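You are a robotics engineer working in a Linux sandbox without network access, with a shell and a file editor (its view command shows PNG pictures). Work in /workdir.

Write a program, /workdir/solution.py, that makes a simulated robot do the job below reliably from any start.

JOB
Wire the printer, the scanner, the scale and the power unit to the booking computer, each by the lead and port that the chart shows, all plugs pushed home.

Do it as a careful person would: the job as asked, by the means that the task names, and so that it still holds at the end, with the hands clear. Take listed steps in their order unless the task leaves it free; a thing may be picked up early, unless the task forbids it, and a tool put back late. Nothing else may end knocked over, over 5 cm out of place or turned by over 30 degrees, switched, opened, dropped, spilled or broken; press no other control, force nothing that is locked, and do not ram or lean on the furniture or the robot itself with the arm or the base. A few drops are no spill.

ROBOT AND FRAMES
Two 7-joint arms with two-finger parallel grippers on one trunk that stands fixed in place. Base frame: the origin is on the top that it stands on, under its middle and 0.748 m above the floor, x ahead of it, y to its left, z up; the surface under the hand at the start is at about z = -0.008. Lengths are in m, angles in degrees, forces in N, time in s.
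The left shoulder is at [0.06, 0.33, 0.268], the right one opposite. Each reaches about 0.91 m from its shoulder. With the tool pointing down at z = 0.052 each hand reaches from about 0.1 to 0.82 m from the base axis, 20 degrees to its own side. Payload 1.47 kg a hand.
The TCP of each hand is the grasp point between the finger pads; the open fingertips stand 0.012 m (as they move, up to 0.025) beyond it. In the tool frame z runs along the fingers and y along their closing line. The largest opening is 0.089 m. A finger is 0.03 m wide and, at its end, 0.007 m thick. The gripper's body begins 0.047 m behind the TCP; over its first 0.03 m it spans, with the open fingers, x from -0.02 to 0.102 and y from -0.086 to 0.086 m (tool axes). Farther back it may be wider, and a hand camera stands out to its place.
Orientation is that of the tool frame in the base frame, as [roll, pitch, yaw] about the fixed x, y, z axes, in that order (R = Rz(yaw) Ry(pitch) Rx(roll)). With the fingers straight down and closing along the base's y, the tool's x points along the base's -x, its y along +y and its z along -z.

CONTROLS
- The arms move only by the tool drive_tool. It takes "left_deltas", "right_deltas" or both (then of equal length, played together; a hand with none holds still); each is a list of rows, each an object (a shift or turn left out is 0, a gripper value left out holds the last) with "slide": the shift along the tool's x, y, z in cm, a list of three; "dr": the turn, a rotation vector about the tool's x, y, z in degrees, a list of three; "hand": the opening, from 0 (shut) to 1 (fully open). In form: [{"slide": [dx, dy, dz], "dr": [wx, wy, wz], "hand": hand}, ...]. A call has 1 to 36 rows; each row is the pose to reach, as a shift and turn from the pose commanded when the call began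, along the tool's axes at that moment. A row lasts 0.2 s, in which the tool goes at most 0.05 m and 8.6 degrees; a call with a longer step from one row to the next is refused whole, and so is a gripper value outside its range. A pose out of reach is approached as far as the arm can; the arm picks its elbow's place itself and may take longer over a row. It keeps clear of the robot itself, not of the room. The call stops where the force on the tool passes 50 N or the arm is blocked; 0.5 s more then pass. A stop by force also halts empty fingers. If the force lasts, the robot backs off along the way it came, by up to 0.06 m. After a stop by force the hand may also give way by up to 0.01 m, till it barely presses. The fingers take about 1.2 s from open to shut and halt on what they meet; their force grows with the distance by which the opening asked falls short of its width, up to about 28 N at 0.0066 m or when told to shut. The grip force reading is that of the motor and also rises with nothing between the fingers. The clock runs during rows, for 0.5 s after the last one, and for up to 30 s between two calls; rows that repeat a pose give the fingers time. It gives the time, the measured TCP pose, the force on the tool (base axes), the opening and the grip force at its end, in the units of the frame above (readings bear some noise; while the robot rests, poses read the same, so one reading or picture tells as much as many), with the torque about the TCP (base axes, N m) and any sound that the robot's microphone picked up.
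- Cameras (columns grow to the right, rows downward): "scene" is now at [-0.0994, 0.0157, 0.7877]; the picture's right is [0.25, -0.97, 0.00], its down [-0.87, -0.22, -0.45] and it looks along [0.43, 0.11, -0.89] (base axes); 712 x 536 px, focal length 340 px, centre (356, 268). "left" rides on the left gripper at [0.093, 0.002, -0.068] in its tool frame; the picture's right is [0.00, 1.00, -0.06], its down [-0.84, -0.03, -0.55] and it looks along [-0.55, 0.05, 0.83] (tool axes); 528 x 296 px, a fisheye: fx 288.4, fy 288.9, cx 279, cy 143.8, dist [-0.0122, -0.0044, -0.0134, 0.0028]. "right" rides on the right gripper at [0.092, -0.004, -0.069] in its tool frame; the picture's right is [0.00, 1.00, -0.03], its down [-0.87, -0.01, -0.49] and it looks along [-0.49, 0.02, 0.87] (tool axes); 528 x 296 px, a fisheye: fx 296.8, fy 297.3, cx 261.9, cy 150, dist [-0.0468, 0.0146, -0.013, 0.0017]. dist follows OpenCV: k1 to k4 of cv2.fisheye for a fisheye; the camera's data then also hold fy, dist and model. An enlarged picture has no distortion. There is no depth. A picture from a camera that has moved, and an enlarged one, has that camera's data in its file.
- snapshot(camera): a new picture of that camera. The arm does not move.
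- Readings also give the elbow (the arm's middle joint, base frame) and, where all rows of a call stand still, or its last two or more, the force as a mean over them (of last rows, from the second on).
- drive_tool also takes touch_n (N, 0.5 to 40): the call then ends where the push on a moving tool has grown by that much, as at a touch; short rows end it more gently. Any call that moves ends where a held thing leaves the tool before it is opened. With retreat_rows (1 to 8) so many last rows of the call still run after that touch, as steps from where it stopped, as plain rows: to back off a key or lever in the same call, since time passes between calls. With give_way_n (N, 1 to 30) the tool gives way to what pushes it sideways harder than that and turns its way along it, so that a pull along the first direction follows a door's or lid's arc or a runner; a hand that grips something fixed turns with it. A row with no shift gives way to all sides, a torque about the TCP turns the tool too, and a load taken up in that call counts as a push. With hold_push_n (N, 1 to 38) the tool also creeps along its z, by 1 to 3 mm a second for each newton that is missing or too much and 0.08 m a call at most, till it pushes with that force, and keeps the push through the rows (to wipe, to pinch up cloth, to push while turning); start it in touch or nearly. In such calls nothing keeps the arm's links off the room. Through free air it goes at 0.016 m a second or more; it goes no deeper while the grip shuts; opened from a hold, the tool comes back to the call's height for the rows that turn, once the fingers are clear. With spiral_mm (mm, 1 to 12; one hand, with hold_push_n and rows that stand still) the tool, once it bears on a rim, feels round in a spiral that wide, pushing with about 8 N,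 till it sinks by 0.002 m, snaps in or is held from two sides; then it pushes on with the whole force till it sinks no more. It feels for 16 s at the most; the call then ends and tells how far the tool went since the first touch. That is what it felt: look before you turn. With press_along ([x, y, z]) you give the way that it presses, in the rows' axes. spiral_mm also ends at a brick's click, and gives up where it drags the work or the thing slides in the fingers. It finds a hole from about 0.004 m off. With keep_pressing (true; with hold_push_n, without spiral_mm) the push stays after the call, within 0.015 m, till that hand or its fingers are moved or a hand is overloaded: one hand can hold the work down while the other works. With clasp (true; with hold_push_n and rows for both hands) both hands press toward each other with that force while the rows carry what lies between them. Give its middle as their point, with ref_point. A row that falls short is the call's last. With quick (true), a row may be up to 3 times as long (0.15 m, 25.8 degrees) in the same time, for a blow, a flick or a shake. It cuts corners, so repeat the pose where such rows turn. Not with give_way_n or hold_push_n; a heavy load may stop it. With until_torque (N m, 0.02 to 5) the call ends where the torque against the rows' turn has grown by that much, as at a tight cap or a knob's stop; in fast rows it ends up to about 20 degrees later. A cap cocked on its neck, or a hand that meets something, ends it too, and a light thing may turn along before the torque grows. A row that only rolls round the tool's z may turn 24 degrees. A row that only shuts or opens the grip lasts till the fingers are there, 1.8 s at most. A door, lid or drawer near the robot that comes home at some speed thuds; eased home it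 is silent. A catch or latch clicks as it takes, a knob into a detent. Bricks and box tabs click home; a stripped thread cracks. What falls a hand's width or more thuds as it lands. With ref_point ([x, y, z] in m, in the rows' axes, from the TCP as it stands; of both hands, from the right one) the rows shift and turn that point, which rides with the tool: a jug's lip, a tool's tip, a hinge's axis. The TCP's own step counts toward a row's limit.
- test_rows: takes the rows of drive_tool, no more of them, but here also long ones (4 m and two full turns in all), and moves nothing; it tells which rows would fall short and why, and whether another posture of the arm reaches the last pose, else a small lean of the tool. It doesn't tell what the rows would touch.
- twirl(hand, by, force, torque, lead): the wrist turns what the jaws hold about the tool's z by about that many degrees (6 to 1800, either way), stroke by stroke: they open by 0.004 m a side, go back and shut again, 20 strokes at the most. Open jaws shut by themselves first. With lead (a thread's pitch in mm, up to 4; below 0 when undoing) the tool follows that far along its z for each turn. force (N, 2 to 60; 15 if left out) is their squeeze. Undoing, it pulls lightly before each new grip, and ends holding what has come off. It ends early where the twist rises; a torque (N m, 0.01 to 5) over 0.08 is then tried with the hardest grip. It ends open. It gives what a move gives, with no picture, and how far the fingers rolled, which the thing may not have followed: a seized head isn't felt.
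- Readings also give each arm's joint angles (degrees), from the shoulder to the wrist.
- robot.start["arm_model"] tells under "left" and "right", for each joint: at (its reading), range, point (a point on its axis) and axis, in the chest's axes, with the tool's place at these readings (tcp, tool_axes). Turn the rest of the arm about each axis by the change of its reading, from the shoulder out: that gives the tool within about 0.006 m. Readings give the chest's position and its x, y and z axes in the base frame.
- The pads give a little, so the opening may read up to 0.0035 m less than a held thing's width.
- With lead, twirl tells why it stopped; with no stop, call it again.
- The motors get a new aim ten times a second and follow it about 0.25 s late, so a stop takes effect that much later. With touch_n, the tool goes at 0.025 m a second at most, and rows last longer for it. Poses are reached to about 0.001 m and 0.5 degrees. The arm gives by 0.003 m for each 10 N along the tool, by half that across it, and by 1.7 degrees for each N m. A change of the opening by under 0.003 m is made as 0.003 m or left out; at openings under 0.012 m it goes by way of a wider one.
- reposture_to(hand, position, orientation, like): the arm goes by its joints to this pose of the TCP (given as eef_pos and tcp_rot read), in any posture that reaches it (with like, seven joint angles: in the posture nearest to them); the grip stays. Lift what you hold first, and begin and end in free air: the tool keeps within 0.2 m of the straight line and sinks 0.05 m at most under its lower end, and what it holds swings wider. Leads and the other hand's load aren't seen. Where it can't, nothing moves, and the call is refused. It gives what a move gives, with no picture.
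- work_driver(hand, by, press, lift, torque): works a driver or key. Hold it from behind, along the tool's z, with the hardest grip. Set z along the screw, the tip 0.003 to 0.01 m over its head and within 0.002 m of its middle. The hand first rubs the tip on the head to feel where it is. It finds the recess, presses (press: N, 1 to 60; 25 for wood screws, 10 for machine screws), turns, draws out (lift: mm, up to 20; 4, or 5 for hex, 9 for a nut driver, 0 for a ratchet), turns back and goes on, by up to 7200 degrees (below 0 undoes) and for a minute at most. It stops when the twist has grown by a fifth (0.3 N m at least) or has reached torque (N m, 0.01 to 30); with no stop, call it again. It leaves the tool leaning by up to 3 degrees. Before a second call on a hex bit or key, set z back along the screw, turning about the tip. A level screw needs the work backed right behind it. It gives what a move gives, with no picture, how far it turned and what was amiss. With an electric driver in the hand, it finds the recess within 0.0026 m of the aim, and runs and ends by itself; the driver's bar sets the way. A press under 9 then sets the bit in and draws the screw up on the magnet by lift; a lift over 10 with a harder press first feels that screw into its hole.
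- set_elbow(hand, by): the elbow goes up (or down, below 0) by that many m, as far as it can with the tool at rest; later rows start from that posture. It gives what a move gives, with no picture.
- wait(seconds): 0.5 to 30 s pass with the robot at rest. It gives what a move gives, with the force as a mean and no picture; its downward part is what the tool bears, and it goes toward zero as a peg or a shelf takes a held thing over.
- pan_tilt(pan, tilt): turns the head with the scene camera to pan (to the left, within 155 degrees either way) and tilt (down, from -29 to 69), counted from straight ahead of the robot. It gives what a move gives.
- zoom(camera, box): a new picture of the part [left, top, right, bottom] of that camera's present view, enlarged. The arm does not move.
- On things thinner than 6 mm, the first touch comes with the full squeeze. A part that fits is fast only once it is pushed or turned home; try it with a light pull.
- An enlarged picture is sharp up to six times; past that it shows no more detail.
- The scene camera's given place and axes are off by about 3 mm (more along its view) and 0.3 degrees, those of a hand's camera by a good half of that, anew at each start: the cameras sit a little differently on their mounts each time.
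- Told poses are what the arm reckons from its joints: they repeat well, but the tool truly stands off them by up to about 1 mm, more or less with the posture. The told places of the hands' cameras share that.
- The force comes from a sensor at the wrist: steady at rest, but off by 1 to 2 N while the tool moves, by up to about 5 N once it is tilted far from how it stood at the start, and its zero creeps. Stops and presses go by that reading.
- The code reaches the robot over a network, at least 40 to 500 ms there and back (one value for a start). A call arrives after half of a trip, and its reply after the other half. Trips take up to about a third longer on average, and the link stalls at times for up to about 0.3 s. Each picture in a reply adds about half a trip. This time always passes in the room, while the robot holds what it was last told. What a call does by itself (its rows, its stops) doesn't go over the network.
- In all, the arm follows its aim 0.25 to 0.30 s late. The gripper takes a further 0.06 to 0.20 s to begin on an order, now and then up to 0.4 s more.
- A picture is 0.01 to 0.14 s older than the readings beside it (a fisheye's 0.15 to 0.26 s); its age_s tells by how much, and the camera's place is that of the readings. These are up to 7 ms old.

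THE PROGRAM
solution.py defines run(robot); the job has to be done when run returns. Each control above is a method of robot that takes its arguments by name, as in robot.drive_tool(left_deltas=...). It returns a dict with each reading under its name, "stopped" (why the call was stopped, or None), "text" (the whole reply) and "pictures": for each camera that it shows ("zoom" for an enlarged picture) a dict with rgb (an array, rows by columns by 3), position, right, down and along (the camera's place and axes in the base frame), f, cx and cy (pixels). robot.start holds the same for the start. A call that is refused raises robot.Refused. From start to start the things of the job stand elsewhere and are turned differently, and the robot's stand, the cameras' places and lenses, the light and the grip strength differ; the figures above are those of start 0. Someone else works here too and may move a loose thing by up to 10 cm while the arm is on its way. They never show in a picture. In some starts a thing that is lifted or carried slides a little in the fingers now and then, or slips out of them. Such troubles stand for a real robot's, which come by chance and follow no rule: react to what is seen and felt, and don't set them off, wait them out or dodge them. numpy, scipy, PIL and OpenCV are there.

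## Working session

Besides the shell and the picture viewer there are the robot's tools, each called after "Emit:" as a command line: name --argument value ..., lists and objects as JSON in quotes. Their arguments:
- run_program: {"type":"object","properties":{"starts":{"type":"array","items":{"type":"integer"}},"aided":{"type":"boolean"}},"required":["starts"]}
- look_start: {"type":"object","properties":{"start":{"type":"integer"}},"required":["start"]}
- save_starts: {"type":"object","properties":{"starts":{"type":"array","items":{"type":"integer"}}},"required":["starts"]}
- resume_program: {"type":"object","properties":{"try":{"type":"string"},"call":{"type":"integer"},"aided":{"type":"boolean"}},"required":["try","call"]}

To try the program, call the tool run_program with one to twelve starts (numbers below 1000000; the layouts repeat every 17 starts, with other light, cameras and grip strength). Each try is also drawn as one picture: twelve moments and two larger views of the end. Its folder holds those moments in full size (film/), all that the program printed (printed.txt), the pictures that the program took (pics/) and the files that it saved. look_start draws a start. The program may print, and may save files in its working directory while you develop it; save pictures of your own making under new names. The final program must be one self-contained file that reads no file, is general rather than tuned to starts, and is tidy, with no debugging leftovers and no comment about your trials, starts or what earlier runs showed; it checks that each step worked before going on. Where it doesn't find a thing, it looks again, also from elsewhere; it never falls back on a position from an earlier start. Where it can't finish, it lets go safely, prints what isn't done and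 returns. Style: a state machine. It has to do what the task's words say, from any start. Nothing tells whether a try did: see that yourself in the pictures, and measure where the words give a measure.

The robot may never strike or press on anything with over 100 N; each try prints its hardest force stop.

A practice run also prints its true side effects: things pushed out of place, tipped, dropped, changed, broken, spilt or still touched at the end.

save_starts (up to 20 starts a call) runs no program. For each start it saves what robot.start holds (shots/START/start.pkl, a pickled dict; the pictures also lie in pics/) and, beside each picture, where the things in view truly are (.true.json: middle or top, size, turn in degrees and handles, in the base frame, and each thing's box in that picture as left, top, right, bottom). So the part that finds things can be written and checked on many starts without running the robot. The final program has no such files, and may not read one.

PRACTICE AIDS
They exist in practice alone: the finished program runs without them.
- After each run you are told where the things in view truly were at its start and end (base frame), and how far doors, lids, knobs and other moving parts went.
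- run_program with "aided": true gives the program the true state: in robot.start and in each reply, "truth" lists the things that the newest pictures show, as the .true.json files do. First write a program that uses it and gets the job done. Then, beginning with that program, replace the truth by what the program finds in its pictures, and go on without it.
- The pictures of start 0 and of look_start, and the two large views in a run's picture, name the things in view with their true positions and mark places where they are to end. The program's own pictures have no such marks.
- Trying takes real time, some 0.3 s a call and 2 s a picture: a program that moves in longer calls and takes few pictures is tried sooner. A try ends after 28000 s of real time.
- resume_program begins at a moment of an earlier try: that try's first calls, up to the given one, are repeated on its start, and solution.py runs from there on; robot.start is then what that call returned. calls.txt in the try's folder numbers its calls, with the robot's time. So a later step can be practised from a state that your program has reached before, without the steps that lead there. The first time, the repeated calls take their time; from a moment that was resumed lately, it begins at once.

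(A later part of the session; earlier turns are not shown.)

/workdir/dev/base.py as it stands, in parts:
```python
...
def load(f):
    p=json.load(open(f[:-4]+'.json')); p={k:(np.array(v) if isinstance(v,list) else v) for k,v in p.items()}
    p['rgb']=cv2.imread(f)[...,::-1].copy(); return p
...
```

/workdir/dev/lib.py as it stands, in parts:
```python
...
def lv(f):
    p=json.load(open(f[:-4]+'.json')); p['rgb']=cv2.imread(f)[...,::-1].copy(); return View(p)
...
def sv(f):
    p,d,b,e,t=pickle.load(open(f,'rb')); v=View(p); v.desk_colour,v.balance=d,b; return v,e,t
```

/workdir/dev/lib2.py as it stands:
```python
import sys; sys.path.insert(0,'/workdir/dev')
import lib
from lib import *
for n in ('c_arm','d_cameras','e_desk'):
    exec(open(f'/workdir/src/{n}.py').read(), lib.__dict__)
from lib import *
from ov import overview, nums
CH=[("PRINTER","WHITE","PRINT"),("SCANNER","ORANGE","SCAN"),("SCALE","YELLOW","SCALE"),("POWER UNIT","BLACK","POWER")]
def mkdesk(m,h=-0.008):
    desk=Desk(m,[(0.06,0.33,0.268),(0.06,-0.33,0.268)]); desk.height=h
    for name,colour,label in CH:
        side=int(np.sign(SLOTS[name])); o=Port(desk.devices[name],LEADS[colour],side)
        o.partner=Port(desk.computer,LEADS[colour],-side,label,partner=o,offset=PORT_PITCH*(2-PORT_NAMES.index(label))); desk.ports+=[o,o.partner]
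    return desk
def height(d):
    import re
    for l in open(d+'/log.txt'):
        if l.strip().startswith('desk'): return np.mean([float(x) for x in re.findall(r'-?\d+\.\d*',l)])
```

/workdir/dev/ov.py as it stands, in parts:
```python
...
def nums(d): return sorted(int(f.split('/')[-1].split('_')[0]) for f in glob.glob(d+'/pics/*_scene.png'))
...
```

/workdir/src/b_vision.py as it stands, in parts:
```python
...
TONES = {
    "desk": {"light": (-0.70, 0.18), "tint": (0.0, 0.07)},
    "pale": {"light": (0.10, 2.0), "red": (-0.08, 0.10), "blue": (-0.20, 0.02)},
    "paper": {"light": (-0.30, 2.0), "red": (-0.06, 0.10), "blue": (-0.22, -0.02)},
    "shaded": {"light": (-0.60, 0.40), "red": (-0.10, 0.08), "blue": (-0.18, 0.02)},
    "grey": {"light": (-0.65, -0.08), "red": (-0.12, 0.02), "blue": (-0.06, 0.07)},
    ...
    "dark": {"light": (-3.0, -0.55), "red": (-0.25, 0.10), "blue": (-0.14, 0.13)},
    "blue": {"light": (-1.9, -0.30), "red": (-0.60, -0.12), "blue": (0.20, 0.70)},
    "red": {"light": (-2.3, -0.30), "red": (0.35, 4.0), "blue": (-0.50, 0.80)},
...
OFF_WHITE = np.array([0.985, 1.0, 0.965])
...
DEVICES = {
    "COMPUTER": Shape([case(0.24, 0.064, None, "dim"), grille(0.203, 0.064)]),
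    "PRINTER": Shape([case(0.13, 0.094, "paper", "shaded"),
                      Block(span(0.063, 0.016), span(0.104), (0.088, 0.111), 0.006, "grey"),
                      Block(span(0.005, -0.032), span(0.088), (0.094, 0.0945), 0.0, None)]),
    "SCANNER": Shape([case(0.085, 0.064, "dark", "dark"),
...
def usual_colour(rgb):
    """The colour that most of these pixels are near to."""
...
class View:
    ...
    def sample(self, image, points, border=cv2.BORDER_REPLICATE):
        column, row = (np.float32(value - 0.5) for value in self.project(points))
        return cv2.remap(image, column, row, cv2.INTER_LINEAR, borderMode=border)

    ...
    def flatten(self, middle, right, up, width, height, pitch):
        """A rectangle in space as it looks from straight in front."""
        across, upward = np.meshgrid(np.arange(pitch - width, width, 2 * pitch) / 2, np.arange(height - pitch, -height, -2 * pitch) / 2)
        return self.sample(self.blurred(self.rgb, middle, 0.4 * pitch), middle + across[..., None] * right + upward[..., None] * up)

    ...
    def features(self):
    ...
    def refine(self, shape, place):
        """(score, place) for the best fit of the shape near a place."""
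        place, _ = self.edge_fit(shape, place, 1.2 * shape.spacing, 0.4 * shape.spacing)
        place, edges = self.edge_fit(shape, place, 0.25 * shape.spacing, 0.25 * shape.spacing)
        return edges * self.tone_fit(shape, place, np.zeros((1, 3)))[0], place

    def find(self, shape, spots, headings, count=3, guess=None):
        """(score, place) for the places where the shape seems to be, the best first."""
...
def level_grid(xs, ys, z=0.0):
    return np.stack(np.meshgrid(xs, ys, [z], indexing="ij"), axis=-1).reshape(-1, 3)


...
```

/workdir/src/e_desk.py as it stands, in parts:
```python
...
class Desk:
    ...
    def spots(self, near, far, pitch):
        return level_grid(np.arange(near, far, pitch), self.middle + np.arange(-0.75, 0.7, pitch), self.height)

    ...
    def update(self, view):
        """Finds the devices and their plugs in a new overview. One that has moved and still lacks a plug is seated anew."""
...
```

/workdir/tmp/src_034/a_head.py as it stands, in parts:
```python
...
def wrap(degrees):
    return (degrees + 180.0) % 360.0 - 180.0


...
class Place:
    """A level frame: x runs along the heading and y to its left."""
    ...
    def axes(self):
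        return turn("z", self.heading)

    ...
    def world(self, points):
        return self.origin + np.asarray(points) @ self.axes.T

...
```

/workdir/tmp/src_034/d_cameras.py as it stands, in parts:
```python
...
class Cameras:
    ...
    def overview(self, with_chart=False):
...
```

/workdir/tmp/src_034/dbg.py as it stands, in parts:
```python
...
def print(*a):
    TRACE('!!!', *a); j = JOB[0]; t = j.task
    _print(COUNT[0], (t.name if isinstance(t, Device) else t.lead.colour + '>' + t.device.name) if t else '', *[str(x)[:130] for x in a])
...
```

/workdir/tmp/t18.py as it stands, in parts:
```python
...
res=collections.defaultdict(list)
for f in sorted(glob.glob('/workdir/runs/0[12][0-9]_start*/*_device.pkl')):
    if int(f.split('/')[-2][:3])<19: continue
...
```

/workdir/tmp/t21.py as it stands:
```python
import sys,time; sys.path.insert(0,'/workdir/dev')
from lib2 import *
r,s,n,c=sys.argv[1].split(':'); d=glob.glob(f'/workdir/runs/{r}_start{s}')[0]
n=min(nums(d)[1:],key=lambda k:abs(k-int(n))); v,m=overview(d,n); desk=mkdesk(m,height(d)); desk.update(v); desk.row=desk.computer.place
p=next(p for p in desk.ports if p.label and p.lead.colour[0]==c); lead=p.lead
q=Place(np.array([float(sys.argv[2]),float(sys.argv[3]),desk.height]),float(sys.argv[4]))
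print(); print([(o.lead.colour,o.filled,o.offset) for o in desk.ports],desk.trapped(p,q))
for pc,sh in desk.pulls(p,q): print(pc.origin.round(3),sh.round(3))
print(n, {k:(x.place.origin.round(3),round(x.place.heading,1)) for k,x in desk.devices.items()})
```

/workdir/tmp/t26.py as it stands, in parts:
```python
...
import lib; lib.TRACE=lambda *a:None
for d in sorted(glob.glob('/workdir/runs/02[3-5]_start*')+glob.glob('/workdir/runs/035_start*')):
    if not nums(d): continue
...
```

```bash
cd /workdir && cat > tmp/t28.py <<'EOF'
import sys,time; sys.path.insert(0,'/workdir/dev')
from lib2 import *
rows={}
for d in glob.glob('/workdir/shots/*'):
    s=int(d.split('/')[-1]); v=lv(d+'/pics/000_scene.png'); T=json.load(open(d+'/pics/000_scene.true.json'))['things']
    m=(v.eye-v.axes[:,2]*v.eye[2]/v.axes[2,2])[1]
    px=v.flatten((0.32,m,0.0),*np.eye(3)[:2],0.14,0.8,0.005).reshape(-1,3); px=px[np.log((px[:,2]+1)/(px[:,0]+1))>0.15]
    v.desk_colour=usual_colour(px)
    px=v.rgb[::2,::2].reshape(-1,3); px=px[(px.mean(1)>1.15*v.desk_colour.mean())&(px.max(1)<250)&(px.min(1)>.7*px.max(1))]
    v.balance=OFF_WHITE/np.median(px/px[:,1:2],axis=0); white=np.percentile(px.mean(1),80)
    c=np.log(v.desk_colour*v.balance+4); r=dict(L=v.desk_colour.mean(),red=c[0]-c[1],blue=c[2]-c[1],white=np.log(white/v.desk_colour.mean()),br=np.log(v.balance[0]),bb=np.log(v.balance[2]))
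    for t in T:
        if t['name']=='power unit':
            z0=t['foot_top_z'][0]; p=Place(np.array([*t['centre'][:2],z0]),wrap(t['yaw']+90))
            if abs(p.heading)>90: p.heading=wrap(p.heading+180)
            pts=p.world(level_grid(np.arange(-0.048,-0.03,0.003),np.arange(-0.03,0.031,0.005),0.07))
            f={k:np.median(v.sample(v.features[k],pts[None])) for k in ('light','red','blue','tint')}
            if f['blue']>0.15: r.update({'p'+k:x for k,x in f.items()})
    rows[s]=r
pickle.dump(rows,open('/workdir/tmp/colours.pkl','wb'))
for k in ('L','red','blue','white','br','bb','plight','pred','pblue','ptint'):
    a=sorted((r[k],s) for s,r in rows.items() if k in r)
    print(k,len(a),' '.join(f'{s}:{x:.2f}' for x,s in a[:5]),'..',f'{a[len(a)//2][0]:.2f}','..',' '.join(f'{s}:{x:.2f}' for x,s in a[-5:]))
for d in glob.glob('/workdir/runs/035_start3[58]'):
    v,m=overview(d,nums(d)[1]); c=np.log(v.desk_colour*v.balance+4); print(d,v.desk_colour.mean(),c[0]-c[1],c[2]-c[1])
EOF
python tmp/t28.py
```

```text
Traceback (most recent call last):
  File "/workdir/tmp/t28.py", line 8, in <module>
    v.desk_colour=usual_colour(px)
                  ~~~~~~~~~~~~^^^^
  File "<string>", line 299, in usual_colour
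ValueError: attempt to get argmax of an empty sequence
```

```bash
cd /workdir && sed -i 's/; px=px\[np.log((px\[:,2\]+1)\/(px\[:,0\]+1))>0.15\]/; px=px[(px.mean(1)<200)\&(px.mean(1)>60)]/; s/0.14,0.8,0.005/0.2,1.1,0.005/' tmp/t28.py && python tmp/t28.py
```

```text
L 115 5003:80.70 4:83.73 51:84.07 247:85.24 203:86.13 .. 117.04 .. 251:155.82 262:158.43 246:158.49 7:166.21 219:170.14
red 115 0:-0.33 232:-0.32 238:-0.30 236:-0.26 248:-0.26 .. -0.17 .. 224:-0.09 999999:-0.09 7:-0.01 211:-0.01 262:-0.01
blue 115 211:-0.03 262:-0.03 7:-0.03 253:-0.02 232:-0.02 .. 0.06 .. 1000:0.18 213:0.19 214:0.19 40:0.20 34:0.20
white 115 219:0.32 7:0.33 254:0.36 251:0.37 262:0.37 .. 0.56 .. 3:0.83 5003:0.84 204:0.85 241:0.88 51:0.90
br 115 254:-0.14 16:-0.10 206:-0.07 8:-0.06 32:-0.06 .. 0.01 .. 237:0.08 279:0.08 6:0.09 2:0.11 226:0.12
bb 115 209:-0.14 240:-0.12 210:-0.11 217:-0.11 259:-0.11 .. -0.02 .. 1:0.05 277:0.07 242:0.08 258:0.10 254:0.10
plight 15 223:-0.86 235:-0.82 239:-0.80 500006:-0.74 1000:-0.73 .. -0.64 .. 5:-0.63 206:-0.51 19:-0.50 257:-0.47 226:-0.42
pred 15 19:-0.33 273:-0.28 239:-0.27 206:-0.27 5:-0.26 .. -0.25 .. 269:-0.22 252:-0.22 243:-0.22 226:-0.21 258:-0.21
pblue 15 273:0.22 500006:0.24 1000:0.25 5:0.25 257:0.26 .. 0.29 .. 223:0.30 243:0.30 206:0.31 252:0.32 258:0.32
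ptint 15 1000:0.11 235:0.17 243:0.19 269:0.19 252:0.22 .. 0.23 .. 223:0.25 273:0.25 206:0.25 226:0.26 19:0.27
/workdir/runs/035_start35 148.14323 -0.1743667653294816 0.18342413368475174
/workdir/runs/035_start38 132.45955 -0.18802991226536303 0.1272170788782363
```

```bash
cd /workdir && cat > tmp/t29.py <<'EOF'
import sys,time; sys.path.insert(0,'/workdir/dev')
from lib2 import *
import lib; lib.TRACE=lambda *a:None
sh=DEVICES['POWER UNIT']
for d in sorted(glob.glob('/workdir/runs/02[0-35]_start*')+glob.glob('/workdir/runs/035_start*')):
    if len(nums(d))<2: continue
    out=[]
    v,m=overview(d,nums(d)[1]); desk=mkdesk(m,height(d) or 0)
    f=v.find(sh,desk.spots(0.24,0.7,0.01),np.arange(-84,85,12)); items=[(v,f[0][1])]
    for p in sorted(glob.glob(d+'/*_device.pkl')):
        w,e,t=sv(p)
        if e[0]=='POWER UNIT': items.append((w,w.refine(sh,Place(e[1],e[2]))[1]))
    for w,pl in items[:3]:
        sc=[]
        for lim in (-0.3,-0.42,-0.5):
            TONES['blue']['light']=(-1.9,lim); w.maps={}; sc.append(w.refine(sh,pl)[0])
        pts=pl.world(level_grid(np.arange(-0.048,-0.03,0.003),np.arange(-0.03,0.031,0.005),0.07))
        out.append('/'.join(f'{x*100:.0f}' for x in sc)+f" L{np.median(w.sample(w.features['light'],pts[None])):.2f}")
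    TONES['blue']['light']=(-1.9,-0.3)
    print(d[-11:],' | '.join(out),'2nd',[round(float(s),2) for s,_ in f[1:2]],flush=True)
EOF
timeout 560 python tmp/t29.py
```

```text
020_start18 60/60/60 L-0.69 | 31/31/31 L-0.59 | 47/47/47 L-0.70 2nd []
020_start19 55/55/55 L-0.52 | 35/35/34 L-0.48 | 45/45/45 L-0.53 2nd []
020_start21 50/51/51 L-0.59 | 44/44/44 L-0.64 | 45/44/43 L-0.42 2nd []
020_start22 29/42/48 L-0.62 | 28/31/32 L-0.71 | 39/41/42 L-0.57 2nd []
020_start23 50/53/55 L-0.69 | 40/41/41 L-0.53 | 39/40/40 L-0.88 2nd []
020_start25 51/52/52 L-0.73 | 37/37/38 L-0.57 | 40/40/41 L-0.79 2nd []
022_start23 51/53/53 L-0.66 | 37/37/38 L-0.86 2nd []
023_start26 51/52/52 L-0.47 | 48/47/46 L-0.51 | 44/33/26 L-0.26 2nd []
023_start27 51/51/51 L-0.63 | 32/32/32 L-0.47 | 45/45/45 L-0.68 2nd []
023_start28 36/43/48 L-0.61 2nd []
023_start29 48/49/49 L-0.60 | 49/49/49 L-0.57 | 46/46/46 L-0.62 2nd []
023_start30 48/53/56 L-0.54 | 42/44/44 L-0.54 | 42/43/44 L-0.62 2nd []
023_start31 56/56/56 L-0.48 | 44/42/40 L-0.46 2nd []
023_start32 52/53/52 L-0.47 | 35/34/33 L-0.48 | 39/39/40 L-0.65 2nd []
023_start33 51/51/51 L-0.55 | 22/20/17 L-0.36 | 43/43/42 L-0.51 2nd []
025_start22 28/41/48 L-0.62 | 27/30/31 L-0.70 | 38/40/41 L-0.56 2nd []
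025_start23 49/53/55 L-0.69 | 41/41/41 L-0.53 | 39/39/40 L-0.88 2nd []
025_start26 51/52/52 L-0.47 | 47/46/45 L-0.50 | 42/32/25 L-0.27 2nd []
025_start28 37/43/48 L-0.61 | 34/35/34 L-0.43 | 31/33/34 L-0.71 2nd []
025_start29 48/49/49 L-0.61 | 49/49/48 L-0.55 | 46/46/46 L-0.64 2nd []
025_start31 56/56/56 L-0.48 | 44/42/40 L-0.47 2nd []
035_start35 22/35/40 L-0.54 | 31/32/30 L-0.43 | 23/30/33 L-0.61 2nd [0.11]
035_start36 55/55/55 L-0.56 | 21/21/21 L-0.59 | 43/43/43 L-0.60 2nd []
035_start37 50/51/52 L-0.67 | 32/32/32 L-0.67 | 42/42/42 L-0.66 2nd []
035_start38 42/49/52 L-0.70 | 38/38/39 L-0.69 | 39/42/42 L-0.67 2nd []
035_start41 37/46/49 L-0.63 | 33/34/35 L-0.68 | 45/48/48 L-0.57 2nd []
035_start68 55/55/55 L-0.54 | 45/45/45 L-0.62 | 41/41/41 L-0.66 2nd []
```

```bash
cd /workdir && sed -i 's/"blue": {"light": (-1.9, -0.30)/"blue": {"light": (-1.9, -0.45)/' src/b_vision.py && grep -n '"blue": {' src/b_vision.py && python dev/build.py
```

```text
19:    "blue": {"light": (-1.9, -0.45), "red": (-0.60, -0.12), "blue": (0.20, 0.70)},
1859 lines
```

Emit:
run_program --starts '[1000,232,254,251,246,241]' --aided true

```text
start 1000: the program ran to its end; ended at 1856 s after 1089 calls; force stops 0; side effects: none; picture: runs/040_start1000/film.png
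truly, at the start (base frame, m): white lead middle [0.172, 0.155, -0.002]; white plug middle [0.188, 0.374, -0.001], turned 18.0 degrees; white plug middle [0.125, -0.057, -0.001], turned -156.0 degrees; orange lead middle [0.228, 0.104, -0.003]; orange plug middle [0.164, 0.305, -0.001], turned 18.0 degrees; orange plug middle [0.291, -0.098, -0.001], turned -162.0 degrees; yellow lead middle [0.384, -0.148, -0.003]; yellow plug middle [0.383, 0.056, 0.001], turned 0.0 degrees; yellow plug middle [0.386, -0.351, 0.001], turned -180.0 degrees; black lead middle [0.286, -0.12, -0.003]; black plug middle [0.315, 0.124, 0.0], turned 6.0 degrees; black plug middle [0.249, -0.362, 0.0], turned 162.0 degrees; desk scale middle [0.457, -0.202, 0.029], turned -89.0 degrees; desk scanner middle [0.454, 0.212, 0.077], turned -91.0 degrees; waybill printer middle [0.406, 0.382, 0.049], turned -53.0 degrees; power unit middle [0.474, -0.351, 0.029], turned -92.0 degrees
truly, at the end (base frame, m): white lead middle [0.279, 0.229, 0.011]; white plug middle [0.383, 0.344, 0.029], turned -87.0 degrees; white plug middle [0.393, 0.109, 0.029], turned -88.0 degrees; orange lead middle [0.29, 0.11, 0.011]; orange plug middle [0.389, 0.21, 0.029], turned -88.0 degrees; orange plug middle [0.396, 0.017, 0.029], turned -88.0 degrees; yellow lead middle [0.309, -0.113, 0.013]; yellow plug middle [0.4, -0.029, 0.03], turned -88.0 degrees; yellow plug middle [0.407, -0.206, 0.03], turned -88.0 degrees; black lead middle [0.297, -0.215, 0.009]; black plug middle [0.4, -0.075, 0.03], turned -88.0 degrees; black plug middle [0.412, -0.354, 0.03], turned -88.0 degrees
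370 WHITE>PRINTER reel_in: neither arm gets there
548 WHITE>PRINTER reel_in: neither arm gets there
1089  All plugs are home.

start 232: the program ran to its end; ended at 1208 s after 750 calls; force stops 0; side effects: none; picture: runs/040_start232/film.png
truly, at the start (base frame, m): white lead middle [0.164, 0.122, -0.005]; white plug middle [0.235, 0.321, -0.002], turned 14.0 degrees; white plug middle [0.18, -0.078, -0.002], turned -142.0 degrees; orange lead middle [0.292, 0.166, -0.005]; orange plug middle [0.305, 0.356, -0.002], turned -29.0 degrees; orange plug middle [0.314, -0.026, -0.002], turned 157.0 degrees; yellow lead middle [0.346, -0.072, -0.004]; yellow plug middle [0.388, 0.122, -0.001], turned -26.0 degrees; yellow plug middle [0.325, -0.271, -0.001], turned 165.0 degrees; black lead middle [0.25, -0.107, -0.004]; black plug middle [0.255, 0.138, -0.001], turned -5.0 degrees; black plug middle [0.25, -0.351, -0.001], turned -179.0 degrees; desk scanner middle [0.406, 0.244, 0.075], turned -90.0 degrees; waybill printer middle [0.422, 0.406, 0.048], turned -111.0 degrees; desk scale middle [0.445, -0.187, 0.028], turned -95.0 degrees; booking computer middle [0.474, 0.045, 0.024], turned -92.0 degrees
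truly, at the end (base frame, m): white lead middle [0.303, 0.264, 0.009]; white plug middle [0.415, 0.375, 0.028], turned -92.0 degrees; white plug middle [0.408, 0.139, 0.028], turned -92.0 degrees; orange lead middle [0.305, 0.15, 0.01]; orange plug middle [0.41, 0.237, 0.028], turned -92.0 degrees; orange plug middle [0.405, 0.047, 0.028], turned -92.0 degrees; yellow lead middle [0.304, -0.087, 0.01]; yellow plug middle [0.405, 0.001, 0.028], turned -92.0 degrees; yellow plug middle [0.4, -0.188, 0.028], turned -92.0 degrees; black lead middle [0.289, -0.177, 0.009]; black plug middle [0.402, -0.045, 0.028], turned -92.0 degrees; black plug middle [0.394, -0.324, 0.028], turned -92.0 degrees
750  All plugs are home.

start 254: the program ran to its end; ended at 1422 s after 865 calls; force stops 1, the hardest at 50 N; side effects: none; picture: runs/040_start254/film.png
truly, at the start (base frame, m): white lead middle [0.305, -0.148, 0.003]; white plug middle [0.331, 0.07, 0.005], turned 11.0 degrees; white plug middle [0.238, -0.359, 0.005], turned 175.0 degrees; orange lead middle [0.336, -0.203, 0.004]; orange plug middle [0.277, -0.003, 0.005], turned 28.0 degrees; orange plug middle [0.371, -0.41, 0.005], turned -171.0 degrees; yellow lead middle [0.252, -0.526, 0.003]; yellow plug middle [0.286, -0.329, 0.007], turned -17.0 degrees; yellow plug middle [0.277, -0.724, 0.007], turned -162.0 degrees; black lead middle [0.323, -0.453, 0.003]; black plug middle [0.299, -0.218, 0.007], turned 12.0 degrees; black plug middle [0.307, -0.696, 0.006], turned 178.0 degrees; waybill printer middle [0.458, -0.069, 0.055], turned -87.0 degrees; desk scanner middle [0.446, -0.21, 0.083], turned -87.0 degrees
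truly, at the end (base frame, m): white lead middle [0.288, -0.188, 0.018]; white plug middle [0.393, -0.068, 0.036], turned -91.0 degrees; white plug middle [0.39, -0.314, 0.036], turned -91.0 degrees; orange lead middle [0.289, -0.298, 0.017]; orange plug middle [0.391, -0.209, 0.036], turned -91.0 degrees; orange plug middle [0.389, -0.406, 0.036], turned -91.0 degrees; yellow lead middle [0.294, -0.557, 0.018]; yellow plug middle [0.39, -0.452, 0.036], turned -91.0 degrees; yellow plug middle [0.387, -0.63, 0.036], turned -91.0 degrees; black lead middle [0.275, -0.63, 0.015]; black plug middle [0.388, -0.498, 0.036], turned -91.0 degrees; black plug middle [0.384, -0.768, 0.036], turned -91.0 degrees
521 BLACK>COMPUTER aim_plug: the plug's tip does not meet the front where it should
782 YELLOW>COMPUTER reel_in: the right arm was stopped: stopped in row 14 (right hand): the force on the tool changed by as much as was asked; the com
865  All plugs are home.

start 251: the program ran to its end; ended at 1433 s after 847 calls; force stops 0; side effects: none; picture: runs/040_start251/film.png
truly, at the start (base frame, m): white lead middle [0.35, 0.097, -0.004]; white plug middle [0.271, 0.31, -0.001], turned 35.0 degrees; white plug middle [0.353, -0.117, -0.001], turned 148.0 degrees; orange lead middle [0.245, 0.102, -0.004]; orange plug middle [0.233, 0.314, -0.001], turned 1.0 degrees; orange plug middle [0.26, -0.109, -0.001], turned -176.0 degrees; yellow lead middle [0.286, -0.052, -0.003]; yellow plug middle [0.265, 0.15, 0.0], turned 6.0 degrees; yellow plug middle [0.341, -0.241, 0.0], turned -137.0 degrees; black lead middle [0.272, -0.03, -0.004]; black plug middle [0.25, 0.216, 0.0], turned 3.0 degrees; black plug middle [0.296, -0.275, 0.0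], turned -175.0 degrees; desk scale middle [0.48, -0.18, 0.029], turned -93.0 degrees; booking computer middle [0.481, 0.038, 0.025], turned -85.0 degrees; wiring chart middle [0.645, -0.01, 0.126], turned -86.0 degrees; desk scanner middle [0.443, 0.233, 0.076], turned -83.0 degrees
truly, at the end (base frame, m): white lead middle [0.286, 0.234, 0.009]; white plug middle [0.385, 0.356, 0.029], turned -85.0 degrees; white plug middle [0.405, 0.124, 0.029], turned -85.0 degrees; orange lead middle [0.303, 0.125, 0.011]; orange plug middle [0.396, 0.23, 0.029], turned -85.0 degrees; orange plug middle [0.413, 0.032, 0.029], turned -85.0 degrees; yellow lead middle [0.326, -0.1, 0.011]; yellow plug middle [0.419, -0.014, 0.029], turned -85.0 degrees; yellow plug middle [0.433, -0.187, 0.029], turned -85.0 degrees; black lead middle [0.338, -0.231, 0.009]; black plug middle [0.421, -0.06, 0.029], turned -85.0 degrees; black plug middle [0.442, -0.328, 0.029], turned -86.0 degrees
192 POWER UNIT lift_device: the right arm was stopped: stopped in row 5 (right hand): the held thing left the tool; the commanded pose is now the
469 ORANGE>SCANNER fetch_plug: the fingers do not get down beside the plug
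847  All plugs are home.

start 246: the program ran to its end; ended at 1366 s after 774 calls; force stops 0; side effects: none; picture: runs/040_start246/film.png
truly, at the start (base frame, m): white lead middle [0.239, 0.15, 0.001]; white plug middle [0.259, 0.38, 0.003], turned -5.0 degrees; white plug middle [0.218, -0.081, 0.003], turned 175.0 degrees; orange lead middle [0.275, 0.092, 0.002]; orange plug middle [0.209, 0.29, 0.003], turned 6.0 degrees; orange plug middle [0.311, -0.114, 0.003], turned -177.0 degrees; yellow lead middle [0.372, -0.093, 0.001]; yellow plug middle [0.368, 0.11, 0.005], turned 1.0 degrees; yellow plug middle [0.376, -0.297, 0.005], turned -179.0 degrees; black lead middle [0.234, -0.041, 0.001]; black plug middle [0.18, 0.196, 0.004], turned 3.0 degrees; black plug middle [0.276, -0.279, 0.004], turned -170.0 degrees; desk scanner middle [0.449, 0.203, 0.081], turned -69.0 degrees; waybill printer middle [0.403, 0.367, 0.053], turned -85.0 degrees; desk scale middle [0.475, -0.227, 0.033], turned -92.0 degrees; booking computer middle [0.47, -0.012, 0.03], turned -87.0 degrees
truly, at the end (base frame, m): white lead middle [0.289, 0.188, 0.015]; white plug middle [0.389, 0.312, 0.034], turned -86.0 degrees; white plug middle [0.407, 0.076, 0.033], turned -87.0 degrees; orange lead middle [0.306, 0.072, 0.015]; orange plug middle [0.399, 0.177, 0.034], turned -87.0 degrees; orange plug middle [0.414, -0.016, 0.033], turned -86.0 degrees; yellow lead middle [0.323, -0.153, 0.019]; yellow plug middle [0.419, -0.062, 0.034], turned -86.0 degrees; yellow plug middle [0.432, -0.234, 0.034], turned -86.0 degrees; black lead middle [0.318, -0.243, 0.013]; black plug middle [0.421, -0.108, 0.034], turned -86.0 degrees; black plug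 middle [0.44, -0.375, 0.034], turned -86.0 degrees
774  All plugs are home.

start 241: the program ran to its end; ended at 1356 s after 830 calls; force stops 0; side effects: none; picture: runs/040_start241/film.png
truly, at the start (base frame, m): white lead middle [0.275, 0.225, -0.007]; white plug middle [0.234, 0.429, -0.004], turned 48.0 degrees; white plug middle [0.286, 0.006, -0.004], turned -153.0 degrees; orange lead middle [0.235, 0.161, -0.007]; orange plug middle [0.216, 0.348, -0.004], turned 51.0 degrees; orange plug middle [0.237, -0.027, -0.004], turned -128.0 degrees; yellow lead middle [0.383, -0.001, -0.006]; yellow plug middle [0.375, 0.202, -0.003], turned 2.0 degrees; yellow plug middle [0.391, -0.204, -0.003], turned -178.0 degrees; black lead middle [0.324, -0.074, -0.006]; black plug middle [0.302, 0.171, -0.003], turned 5.0 degrees; black plug middle [0.347, -0.32, -0.003], turned -175.0 degrees; waybill printer middle [0.444, 0.48, 0.046], turned -94.0 degrees; desk scanner middle [0.475, 0.335, 0.073], turned -98.0 degrees; desk scale middle [0.461, -0.087, 0.026], turned -93.0 degrees; booking computer middle [0.467, 0.134, 0.022], turned -85.0 degrees
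truly, at the end (base frame, m): white lead middle [0.302, 0.346, 0.006]; white plug middle [0.41, 0.463, 0.026], turned -89.0 degrees; white plug middle [0.411, 0.226, 0.026], turned -90.0 degrees; orange lead middle [0.31, 0.245, 0.008]; orange plug middle [0.411, 0.333, 0.026], turned -90.0 degrees; orange plug middle [0.412, 0.134, 0.026], turned -90.0 degrees; yellow lead middle [0.315, 0.006, 0.008]; yellow plug middle [0.414, 0.088, 0.026], turned -90.0 degrees; yellow plug middle [0.415, -0.09, 0.026], turned -89.0 degrees; black lead middle [0.304, -0.09, 0.006]; black plug middle [0.413, 0.042, 0.026], turned -90.0 degrees; black plug middle [0.414, -0.228, 0.026], turned -90.0 degrees
830  All plugs are home.
```

```bash
cd /workdir; N=3500 python dev/lg.py 040 1000 300 1100; N=2500 python dev/lg.py 040 254 480 900; N=1200 python dev/lg.py 040 251 170 560; grep -B3 -A3 "passed its limit" runs/040_start254/log.txt | cut -c1-300; python dev/ov.py 040 1000
```

```text
== 1000 (layout 14)  313 SCANNER: port 0.55 [0 0.4 -2] | 
322 W>PRINT: SEARCH L0 search 0.28 [(0.52, [0.19, 0.37])] | L2f short:row 1: the arm would meet the robot's body; s | SHIFT L2f short:row 1: the arm would meet the robot's body; s | L2f short:row 1: the arm would meet the robot's body; s | L2f short:row 1: the arm would meet the robot's body; s | L3f short:row 1: the arm would meet the robot's body; s | L3f short:row 1: the arm would meet the robot's body; s | R3 ref | REEL L2 short:row 4: the arm would meet the robot's body; s | L2 short:row 4: the arm would meet the robot's body; s | L2 short:row 4: the arm would meet the robot's body; s | L2 short:row 4: the arm would meet the robot's body; s | R3 short:row 4: the arm would meet the robot's body; s | R3 short:row 4: the arm would meet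 the robot's body; s | !neither arm gets there | moved SCANNER [1.7 0.8 0] -1.6 |  379 SCANNER: R0 port 0.54 [0 0.8 -2.2] | 
404 B>POWER: R3f ok | moved SCANNER [-1.8 -0.6 0] 0.7 |  467 SCANNER: R0 port 0.55 [0 -0.2 -1.8] | 
492 W>PRINT: SEARCH L0 search 0.33 [(0.5, [0.19, 0.37])] | L2f short:row 1: the arm would meet the robot's body; s | SHIFT L2f short:row 1: the arm would meet the robot's body; s | L2f short:row 1: the arm would meet the robot's body; s | L2f short:row 1: the arm would meet the robot's body; s | L3f short:row 1: the arm would meet the robot's body; s | R3 ref | L3f short:row 1: the arm would meet the robot's body; s | REEL L2 short:row 4: the arm would meet the robot's body; s | L2 short:row 4: the arm would meet the robot's body; s | L2 short:row 4: the arm would meet the robot's body; s | L2 short:row 4: the arm would meet the robot's body; s | R3 short:row 4: the arm would meet the robot's body; s | R3 short:row 4: the arm would meet the robot's body; s | !neither arm gets there | 
557 O>SCANN: SEARCH L0 search 0.3 [(0.29, [0.16, 0.3])] | SHIFT R2 ref | R2 ref | R3 ref | R3 ref | R3 ref | L3f short:row 1: the arm would meet the robot's body; s | REEL L1 reel [0.223 0.109 -0.007] [0.107 -0.25 0] | cord gap 0.0031 | moved SCANNER [1.7 0.2 0] 0.8 |  623 SCANNER: R0 port 0.56 [0 0.2 -2] | 
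649 W>PRINT: L3f short:row 2: the arm would meet the robot's body; s | SHIFT L2f short:row 2: the arm would meet the robot's body; s | R2 ref | L2f short:row 2: the arm would meet the robot's body; s | L2f short:row 2: the arm would meet the robot's body; s | L3f short:row 2: the arm would meet the robot's body; s | R3 ref | REEL L2f reel [0.241 0.214 -0.007] [0.06 -0.168 0] | cord gap 0.0037 | 
723 W>PRINT: L3 ok | 
780 O>SCANN: L1 plug 0.55 [-1 -2] 0 T[2.6 0.2 -0.8] 0.8 89 | ok | 
836 Y>COMPU: SHIFT REEL L0 reel [0.355 0.016 -0.007] [-0.076 -0.114 0] | cord gap 0.0037 | 
863 W>COMPU: R0 ok | 
921 O>COMPU: R2 ahead None tips 4.7 | ok | 
975 B>COMPU: L0 ok | 
1031 Y>COMPU: L0 plug 0.63 [-1 -1] 0 T[3.2 1.1 -0.3] 0.4 90 | ok | !!!! All plugs are home. |  1089 t1855
== 254 (layout 16) 
487 B>COMPU: SEARCH R0 search -0.36 [(0.26, [0.29, -0.37])] | R2f plug 0.33 [3 2] 2 T[10.4 1.9 -0.6] 4.1 90 | ahead None tips 4.8 | out 14.4 | !plug's tip does not meet front where it should | 
539 O>COMPU: R2f ok | 
601 B>COMPU: R0 ok | 
655 W>COMPU: SEARCH R0 search -0.29 [(0.46, [0.23, -0.38]), (0.14, [0.21, -0.34])] | R2f short:row 2: joint 5 at its end  | R4f short:row 2: the arm would meet the robot's body; s | SHIFT R2f short:row 2: the arm would meet the robot's body; s | R2f hold 171 (180, 0) [-100 15] -25 | ahead -6 tips 5.9 | 
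709 W>COMPU: R2 ok | 
763 Y>COMPU: SEARCH R0 search -0.56 [(0.39, [0.27, -0.37]), (0.17, [0.23, -0.56])] | REEL R1 reel [0.247 -0.584 -0.001] [0.065 -0.159 0] | cord gap 0.0033 | !right arm was stopped: stopped in row 14 (right hand): force on tool c | 
795 Y>COMPU: SEARCH R0 search -0.54 [(0.53, [0.25, -0.37]), (0.14, [0.29, -0.64])] | R2f ok | !!!! All plugs are home. |  864 t1418
== 251 (layout 13)  174 PRINTER:  176 POWER U: LIFT R0 192 STOP ft the tool; the comma | !right arm was stopped: stopped in row 5 (right hand): held thing left  | 194 STOP ft the tool; the comma |  200 POWER U: LIFT R0 R1 
246 Y>SCALE: L0 blk 0.0:10 | blk 0.1:10 | blk 0.1:10 | ok | in at 0.0014 0.0 | 
337 B>POWER: R2 push 7.3:17 8.6:18* [-0.3 -1.3] | 
390 W>PRINT: L3f ahead -3 tips 1.3 | ok | 
454 O>SCANN: L3f 469 STOP ed (arm near the robot | ahead 0.0 tips 9.5 | !fingers do not get down beside plug | 
484 O>SCANN: REEL L2f reel [0.235 0.198 -0.008] [-0.013 -0.187 0] | cord gap 0.0035 | 
521 O>SCANN: L1 ok |  847 t1431
   calibrate left 0.79 [-0.  -3.2  0.5]
   begin right 0 1.33 [  23.  -51.   23.  147.   18.   82. -144.]
   calibrate right 0.76 [-0.  -1.4  5.4]
     23 r [200.0, -120.0, -5.0] e [0.3, 0.5, 29.5] F [-0.5, 0.0, -0.1] 0.0 stopped in row 15 (right hand): the force on the tool passed its limit at 50 N (the readings are fro 
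   desk [-0.0013 -0.0005]
23 t52 choose 
30 t58 seat_device COMPUTER
[0, 4, 35, 230, 274, 334, 361, 421, 447, 512, 537, 604, 672, 698, 774, 832, 889, 916, 975, 1030, 1086, 1144]
```

```bash
cd /workdir && sed -i "s/p=next(p for p in desk.ports if p.label and p.lead.colour\[0\]==c)/p=next(p for p in desk.ports if bool(p.label)==c.isupper() and p.lead.colour[0]==c.upper())/" tmp/t21.py && python tmp/t21.py 040:1000:334:w 0.19 0.37 108 | cut -c1-200; grep -h "passed its limit" runs/0[234]*/log.txt | cut -c1-150; grep -h "moved" runs/02[3-5]*/log.txt runs/035*/log.txt runs/040*/log.txt; grep -h "reel \[" runs/02[3-5]*/log.txt runs/035*/log.txt runs/040*/log.txt; grep -m2 "row 4" runs/040_start1000/log.txt
```

```text
PORT YELLOW SCALE False True 
[('WHITE', np.False_, 0.0), ('WHITE', np.False_, 0.092), ('ORANGE', np.False_, 0.0), ('ORANGE', np.False_, 0.0), ('YELLOW', np.True_, 0.0), ('YELLOW', np.False_, -0.046), ('BLACK', np.False_, 0.0), ('
[ 0.187  0.149 -0.007] [-0.167 -0.239  0.   ]
[ 0.178  0.131 -0.007] [-0.214 -0.224  0.   ]
[ 0.169  0.116 -0.007] [-0.244 -0.215  0.   ]
[ 0.16   0.104 -0.007] [-0.225 -0.253  0.   ]
[ 0.145  0.089 -0.007] [-0.288 -0.207  0.   ]
[ 0.133  0.071 -0.007] [-0.272 -0.258  0.   ]
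[ 0.121  0.05  -0.007] [-0.264 -0.298  0.   ]
[ 0.115  0.035 -0.007] [-0.31  -0.275  0.   ]
[ 0.109  0.014 -0.007] [-0.277 -0.336  0.   ]
334 {'COMPUTER': (array([ 0.466,  0.025, -0.007]), np.float64(2.4)), 'SCALE': (array([ 0.477, -0.2  , -0.007]), np.float64(2.3)), 'SCANNER': (array([ 0.457,  0.218, -0.007]), np.float64(3.5)), 'PRINTE
     197 r [383.5, 192.5, 71.0] e [-0.6, -0.8, 3.9] F [0.5, -0.6, 1.6] 0.0048 stopped in row 3 (right hand): the force on the tool passed its limit at
   !!! seat_device: the right arm was stopped: stopped in row 3 (right hand): the force on the tool passed its limit at 50 N (the readings are from af
     242 r [382.9, 191.8, 71.0] e [-0.2, -0.8, 3.7] F [-0.3, -0.8, 3.0] 0.0 stopped in row 3 (right hand): the force on the tool passed its limit at 5
   !!! seat_device: the right arm was stopped: stopped in row 3 (right hand): the force on the tool passed its limit at 50 N (the readings are from af
     457 r [382.2, 193.4, 71.0] e [-0.1, 0.3, 3.9] F [-0.8, -0.4, 2.9] 0.0 stopped in row 3 (right hand): the force on the tool passed its limit at 50
   !!! seat_device: the right arm was stopped: stopped in row 3 (right hand): the force on the tool passed its limit at 50 N (the readings are from af
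     50 r [437.8, -250.7, 55.9] e [-19.9, -2.7, -4.7] F [-4.8, -0.8, 6.7] 0.0 stopped in row 4 (right hand): the force on the tool passed its limit at
     100 r [432.7, -176.7, 48.3] e [-10.5, 0.2, -2.5] F [-1.7, 0.4, -1.2] 0.0 stopped in row 3 (right hand): the force on the tool passed its limit at
     53 r [440.8, -248.5, 59.8] e [-23.0, -3.1, -13.6] F [-0.6, -0.1, -0.5] 0.0 stopped in row 1 (right hand): the force on the tool passed its limit 
     77 r [444.3, -323.7, 50.7] e [-22.4, -0.4, -7.7] F [-0.3, -0.3, -0.4] 0.0 stopped in row 4 (right hand): the force on the tool passed its limit a
     67 l [138.8, 38.4, 24.0] e [-2.1, -0.3, 3.8] F [0.5, -1.1, -0.7] 0.0 stopped in row 4 (left hand): the force on the tool passed its limit at 50 N
     89 l [96.9, -36.6, 13.0] e [1.5, -0.3, 5.0] F [-0.4, -0.9, 1.3] 0.0191 stopped in row 2 (left hand): the force on the tool passed its limit at 66
     77 l [100.3, -34.1, 13.0] e [0.7, -0.2, 5.0] F [-1.2, -0.3, 1.8] 0.0172 stopped in row 2 (left hand): the force on the tool passed its limit at 6
     732 r [434.6, -45.6, 69.1] e [-26.8, 3.3, -7.8] F [-1.8, -0.2, 0.3] 0.0181 stopped in row 3 (right hand): the force on the tool passed its limit 
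     23 r [200.0, -120.0, -5.0] e [0.3, 0.5, 29.5] F [-0.5, 0.0, -0.1] 0.0 stopped in row 15 (right hand): the force on the tool passed its limit at 5
   moved COMPUTER [-19.6   3.7   0. ] -0.5
   moved COMPUTER [ 1.5 -0.2  0. ] -0.4
   moved POWER UNIT [-2.   0.1  0. ] -0.5
   moved COMPUTER [-26.5   9.1   0. ] -0.3
   moved SCALE [-84.7  20.8   0. ] -59.7
   moved POWER UNIT [-1.9  0.3  0. ] -0.2
   moved COMPUTER [ 0.9 -0.1  0. ] -0.5
   moved PRINTER [ 1. -1.  0.] -1.0
   moved PRINTER [-1.9 -0.1  0. ] -2.2
   moved SCANNER [-1.6 -0.9  0. ] 1.2
   moved SCANNER [1.7 0.8 0. ] -1.6
   moved SCANNER [-1.8 -0.6  0. ] 0.7
   moved SCANNER [1.7 0.2 0. ] 0.8
   moved POWER UNIT [0.9 0.1 0. ] 2.3
   reel [ 0.301 -0.141 -0.008] [ 0.015 -0.036  0.   ]
   reel [ 0.259 -0.129 -0.008] [ 0.045 -0.135  0.   ]
   reel [ 0.265  0.009 -0.008] [ 0.027 -0.111  0.   ]
   reel [ 0.175  0.127 -0.007] [-0.048 -0.201  0.   ]
   reel [ 0.223  0.07  -0.007] [ 0.057 -0.141  0.   ]
   reel [ 0.271  0.298 -0.007] [0.03 0.03 0.  ]
   reel [ 0.268  0.216 -0.004] [0.    0.192 0.   ]
   reel [ 0.274 -0.28  -0.001] [0.03  0.063 0.   ]
   reel [ 0.31  -0.385 -0.001] [-0.042  0.114  0.   ]
   reel [ 0.238  0.003 -0.007] [0.033 0.149 0.   ]
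   reel [ 0.232 -0.198 -0.005] [0.046 0.17  0.   ]
   reel [ 0.325 -0.27  -0.007] [-0.049  0.182  0.   ]
   reel [ 0.301 -0.087 -0.007] [0.004 0.182 0.   ]
   reel [ 0.298 -0.09  -0.007] [0.015 0.178 0.   ]
   reel [ 0.295 -0.093 -0.007] [0.021 0.173 0.   ]
   reel [ 0.301 -0.015 -0.007] [0.022 0.243 0.   ]
   reel [ 0.292  0.11  -0.004] [0.02  0.201 0.   ]
   reel [ 0.226 -0.201 -0.005] [0.036 0.168 0.   ]
   reel [ 0.232  0.097 -0.007] [ 0.042 -0.275  0.   ]
   reel [ 0.226  0.184 -0.007] [ 0.016 -0.231  0.   ]
   reel [ 0.352 -0.002 -0.007] [-0.089 -0.121  0.   ]
   reel [ 0.283  0.311 -0.01 ] [-0.026  0.281  0.   ]
   reel [ 0.277 -0.022 -0.001] [ 0.047 -0.15   0.   ]
   reel [ 0.223  0.109 -0.007] [ 0.107 -0.25   0.   ]
   reel [ 0.241  0.214 -0.007] [ 0.06  -0.168  0.   ]
   reel [ 0.355  0.016 -0.007] [-0.076 -0.114  0.   ]
   reel [ 0.37   0.197 -0.01 ] [-0.048 -0.107  0.   ]
   reel [ 0.235  0.198 -0.008] [-0.013 -0.187  0.   ]
   reel [ 0.316 -0.168 -0.008] [ 0.047 -0.23   0.   ]
   reel [ 0.352 -0.392 -0.001] [-0.078  0.131  0.   ]
   reel [ 0.247 -0.584 -0.001] [ 0.065 -0.159  0.   ]
   left hand would fall short: row 4, 5 (row 4: the arm would meet the robot's body; short by 0.276 m and 0.0 degrees; another posture of the arm reaches the last pose)
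   left hand would fall short: row 4, 5 (row 4: the arm would meet the robot's body; short by 0.286 m and 0.0 degrees; another posture of the arm reaches the last pose)
```

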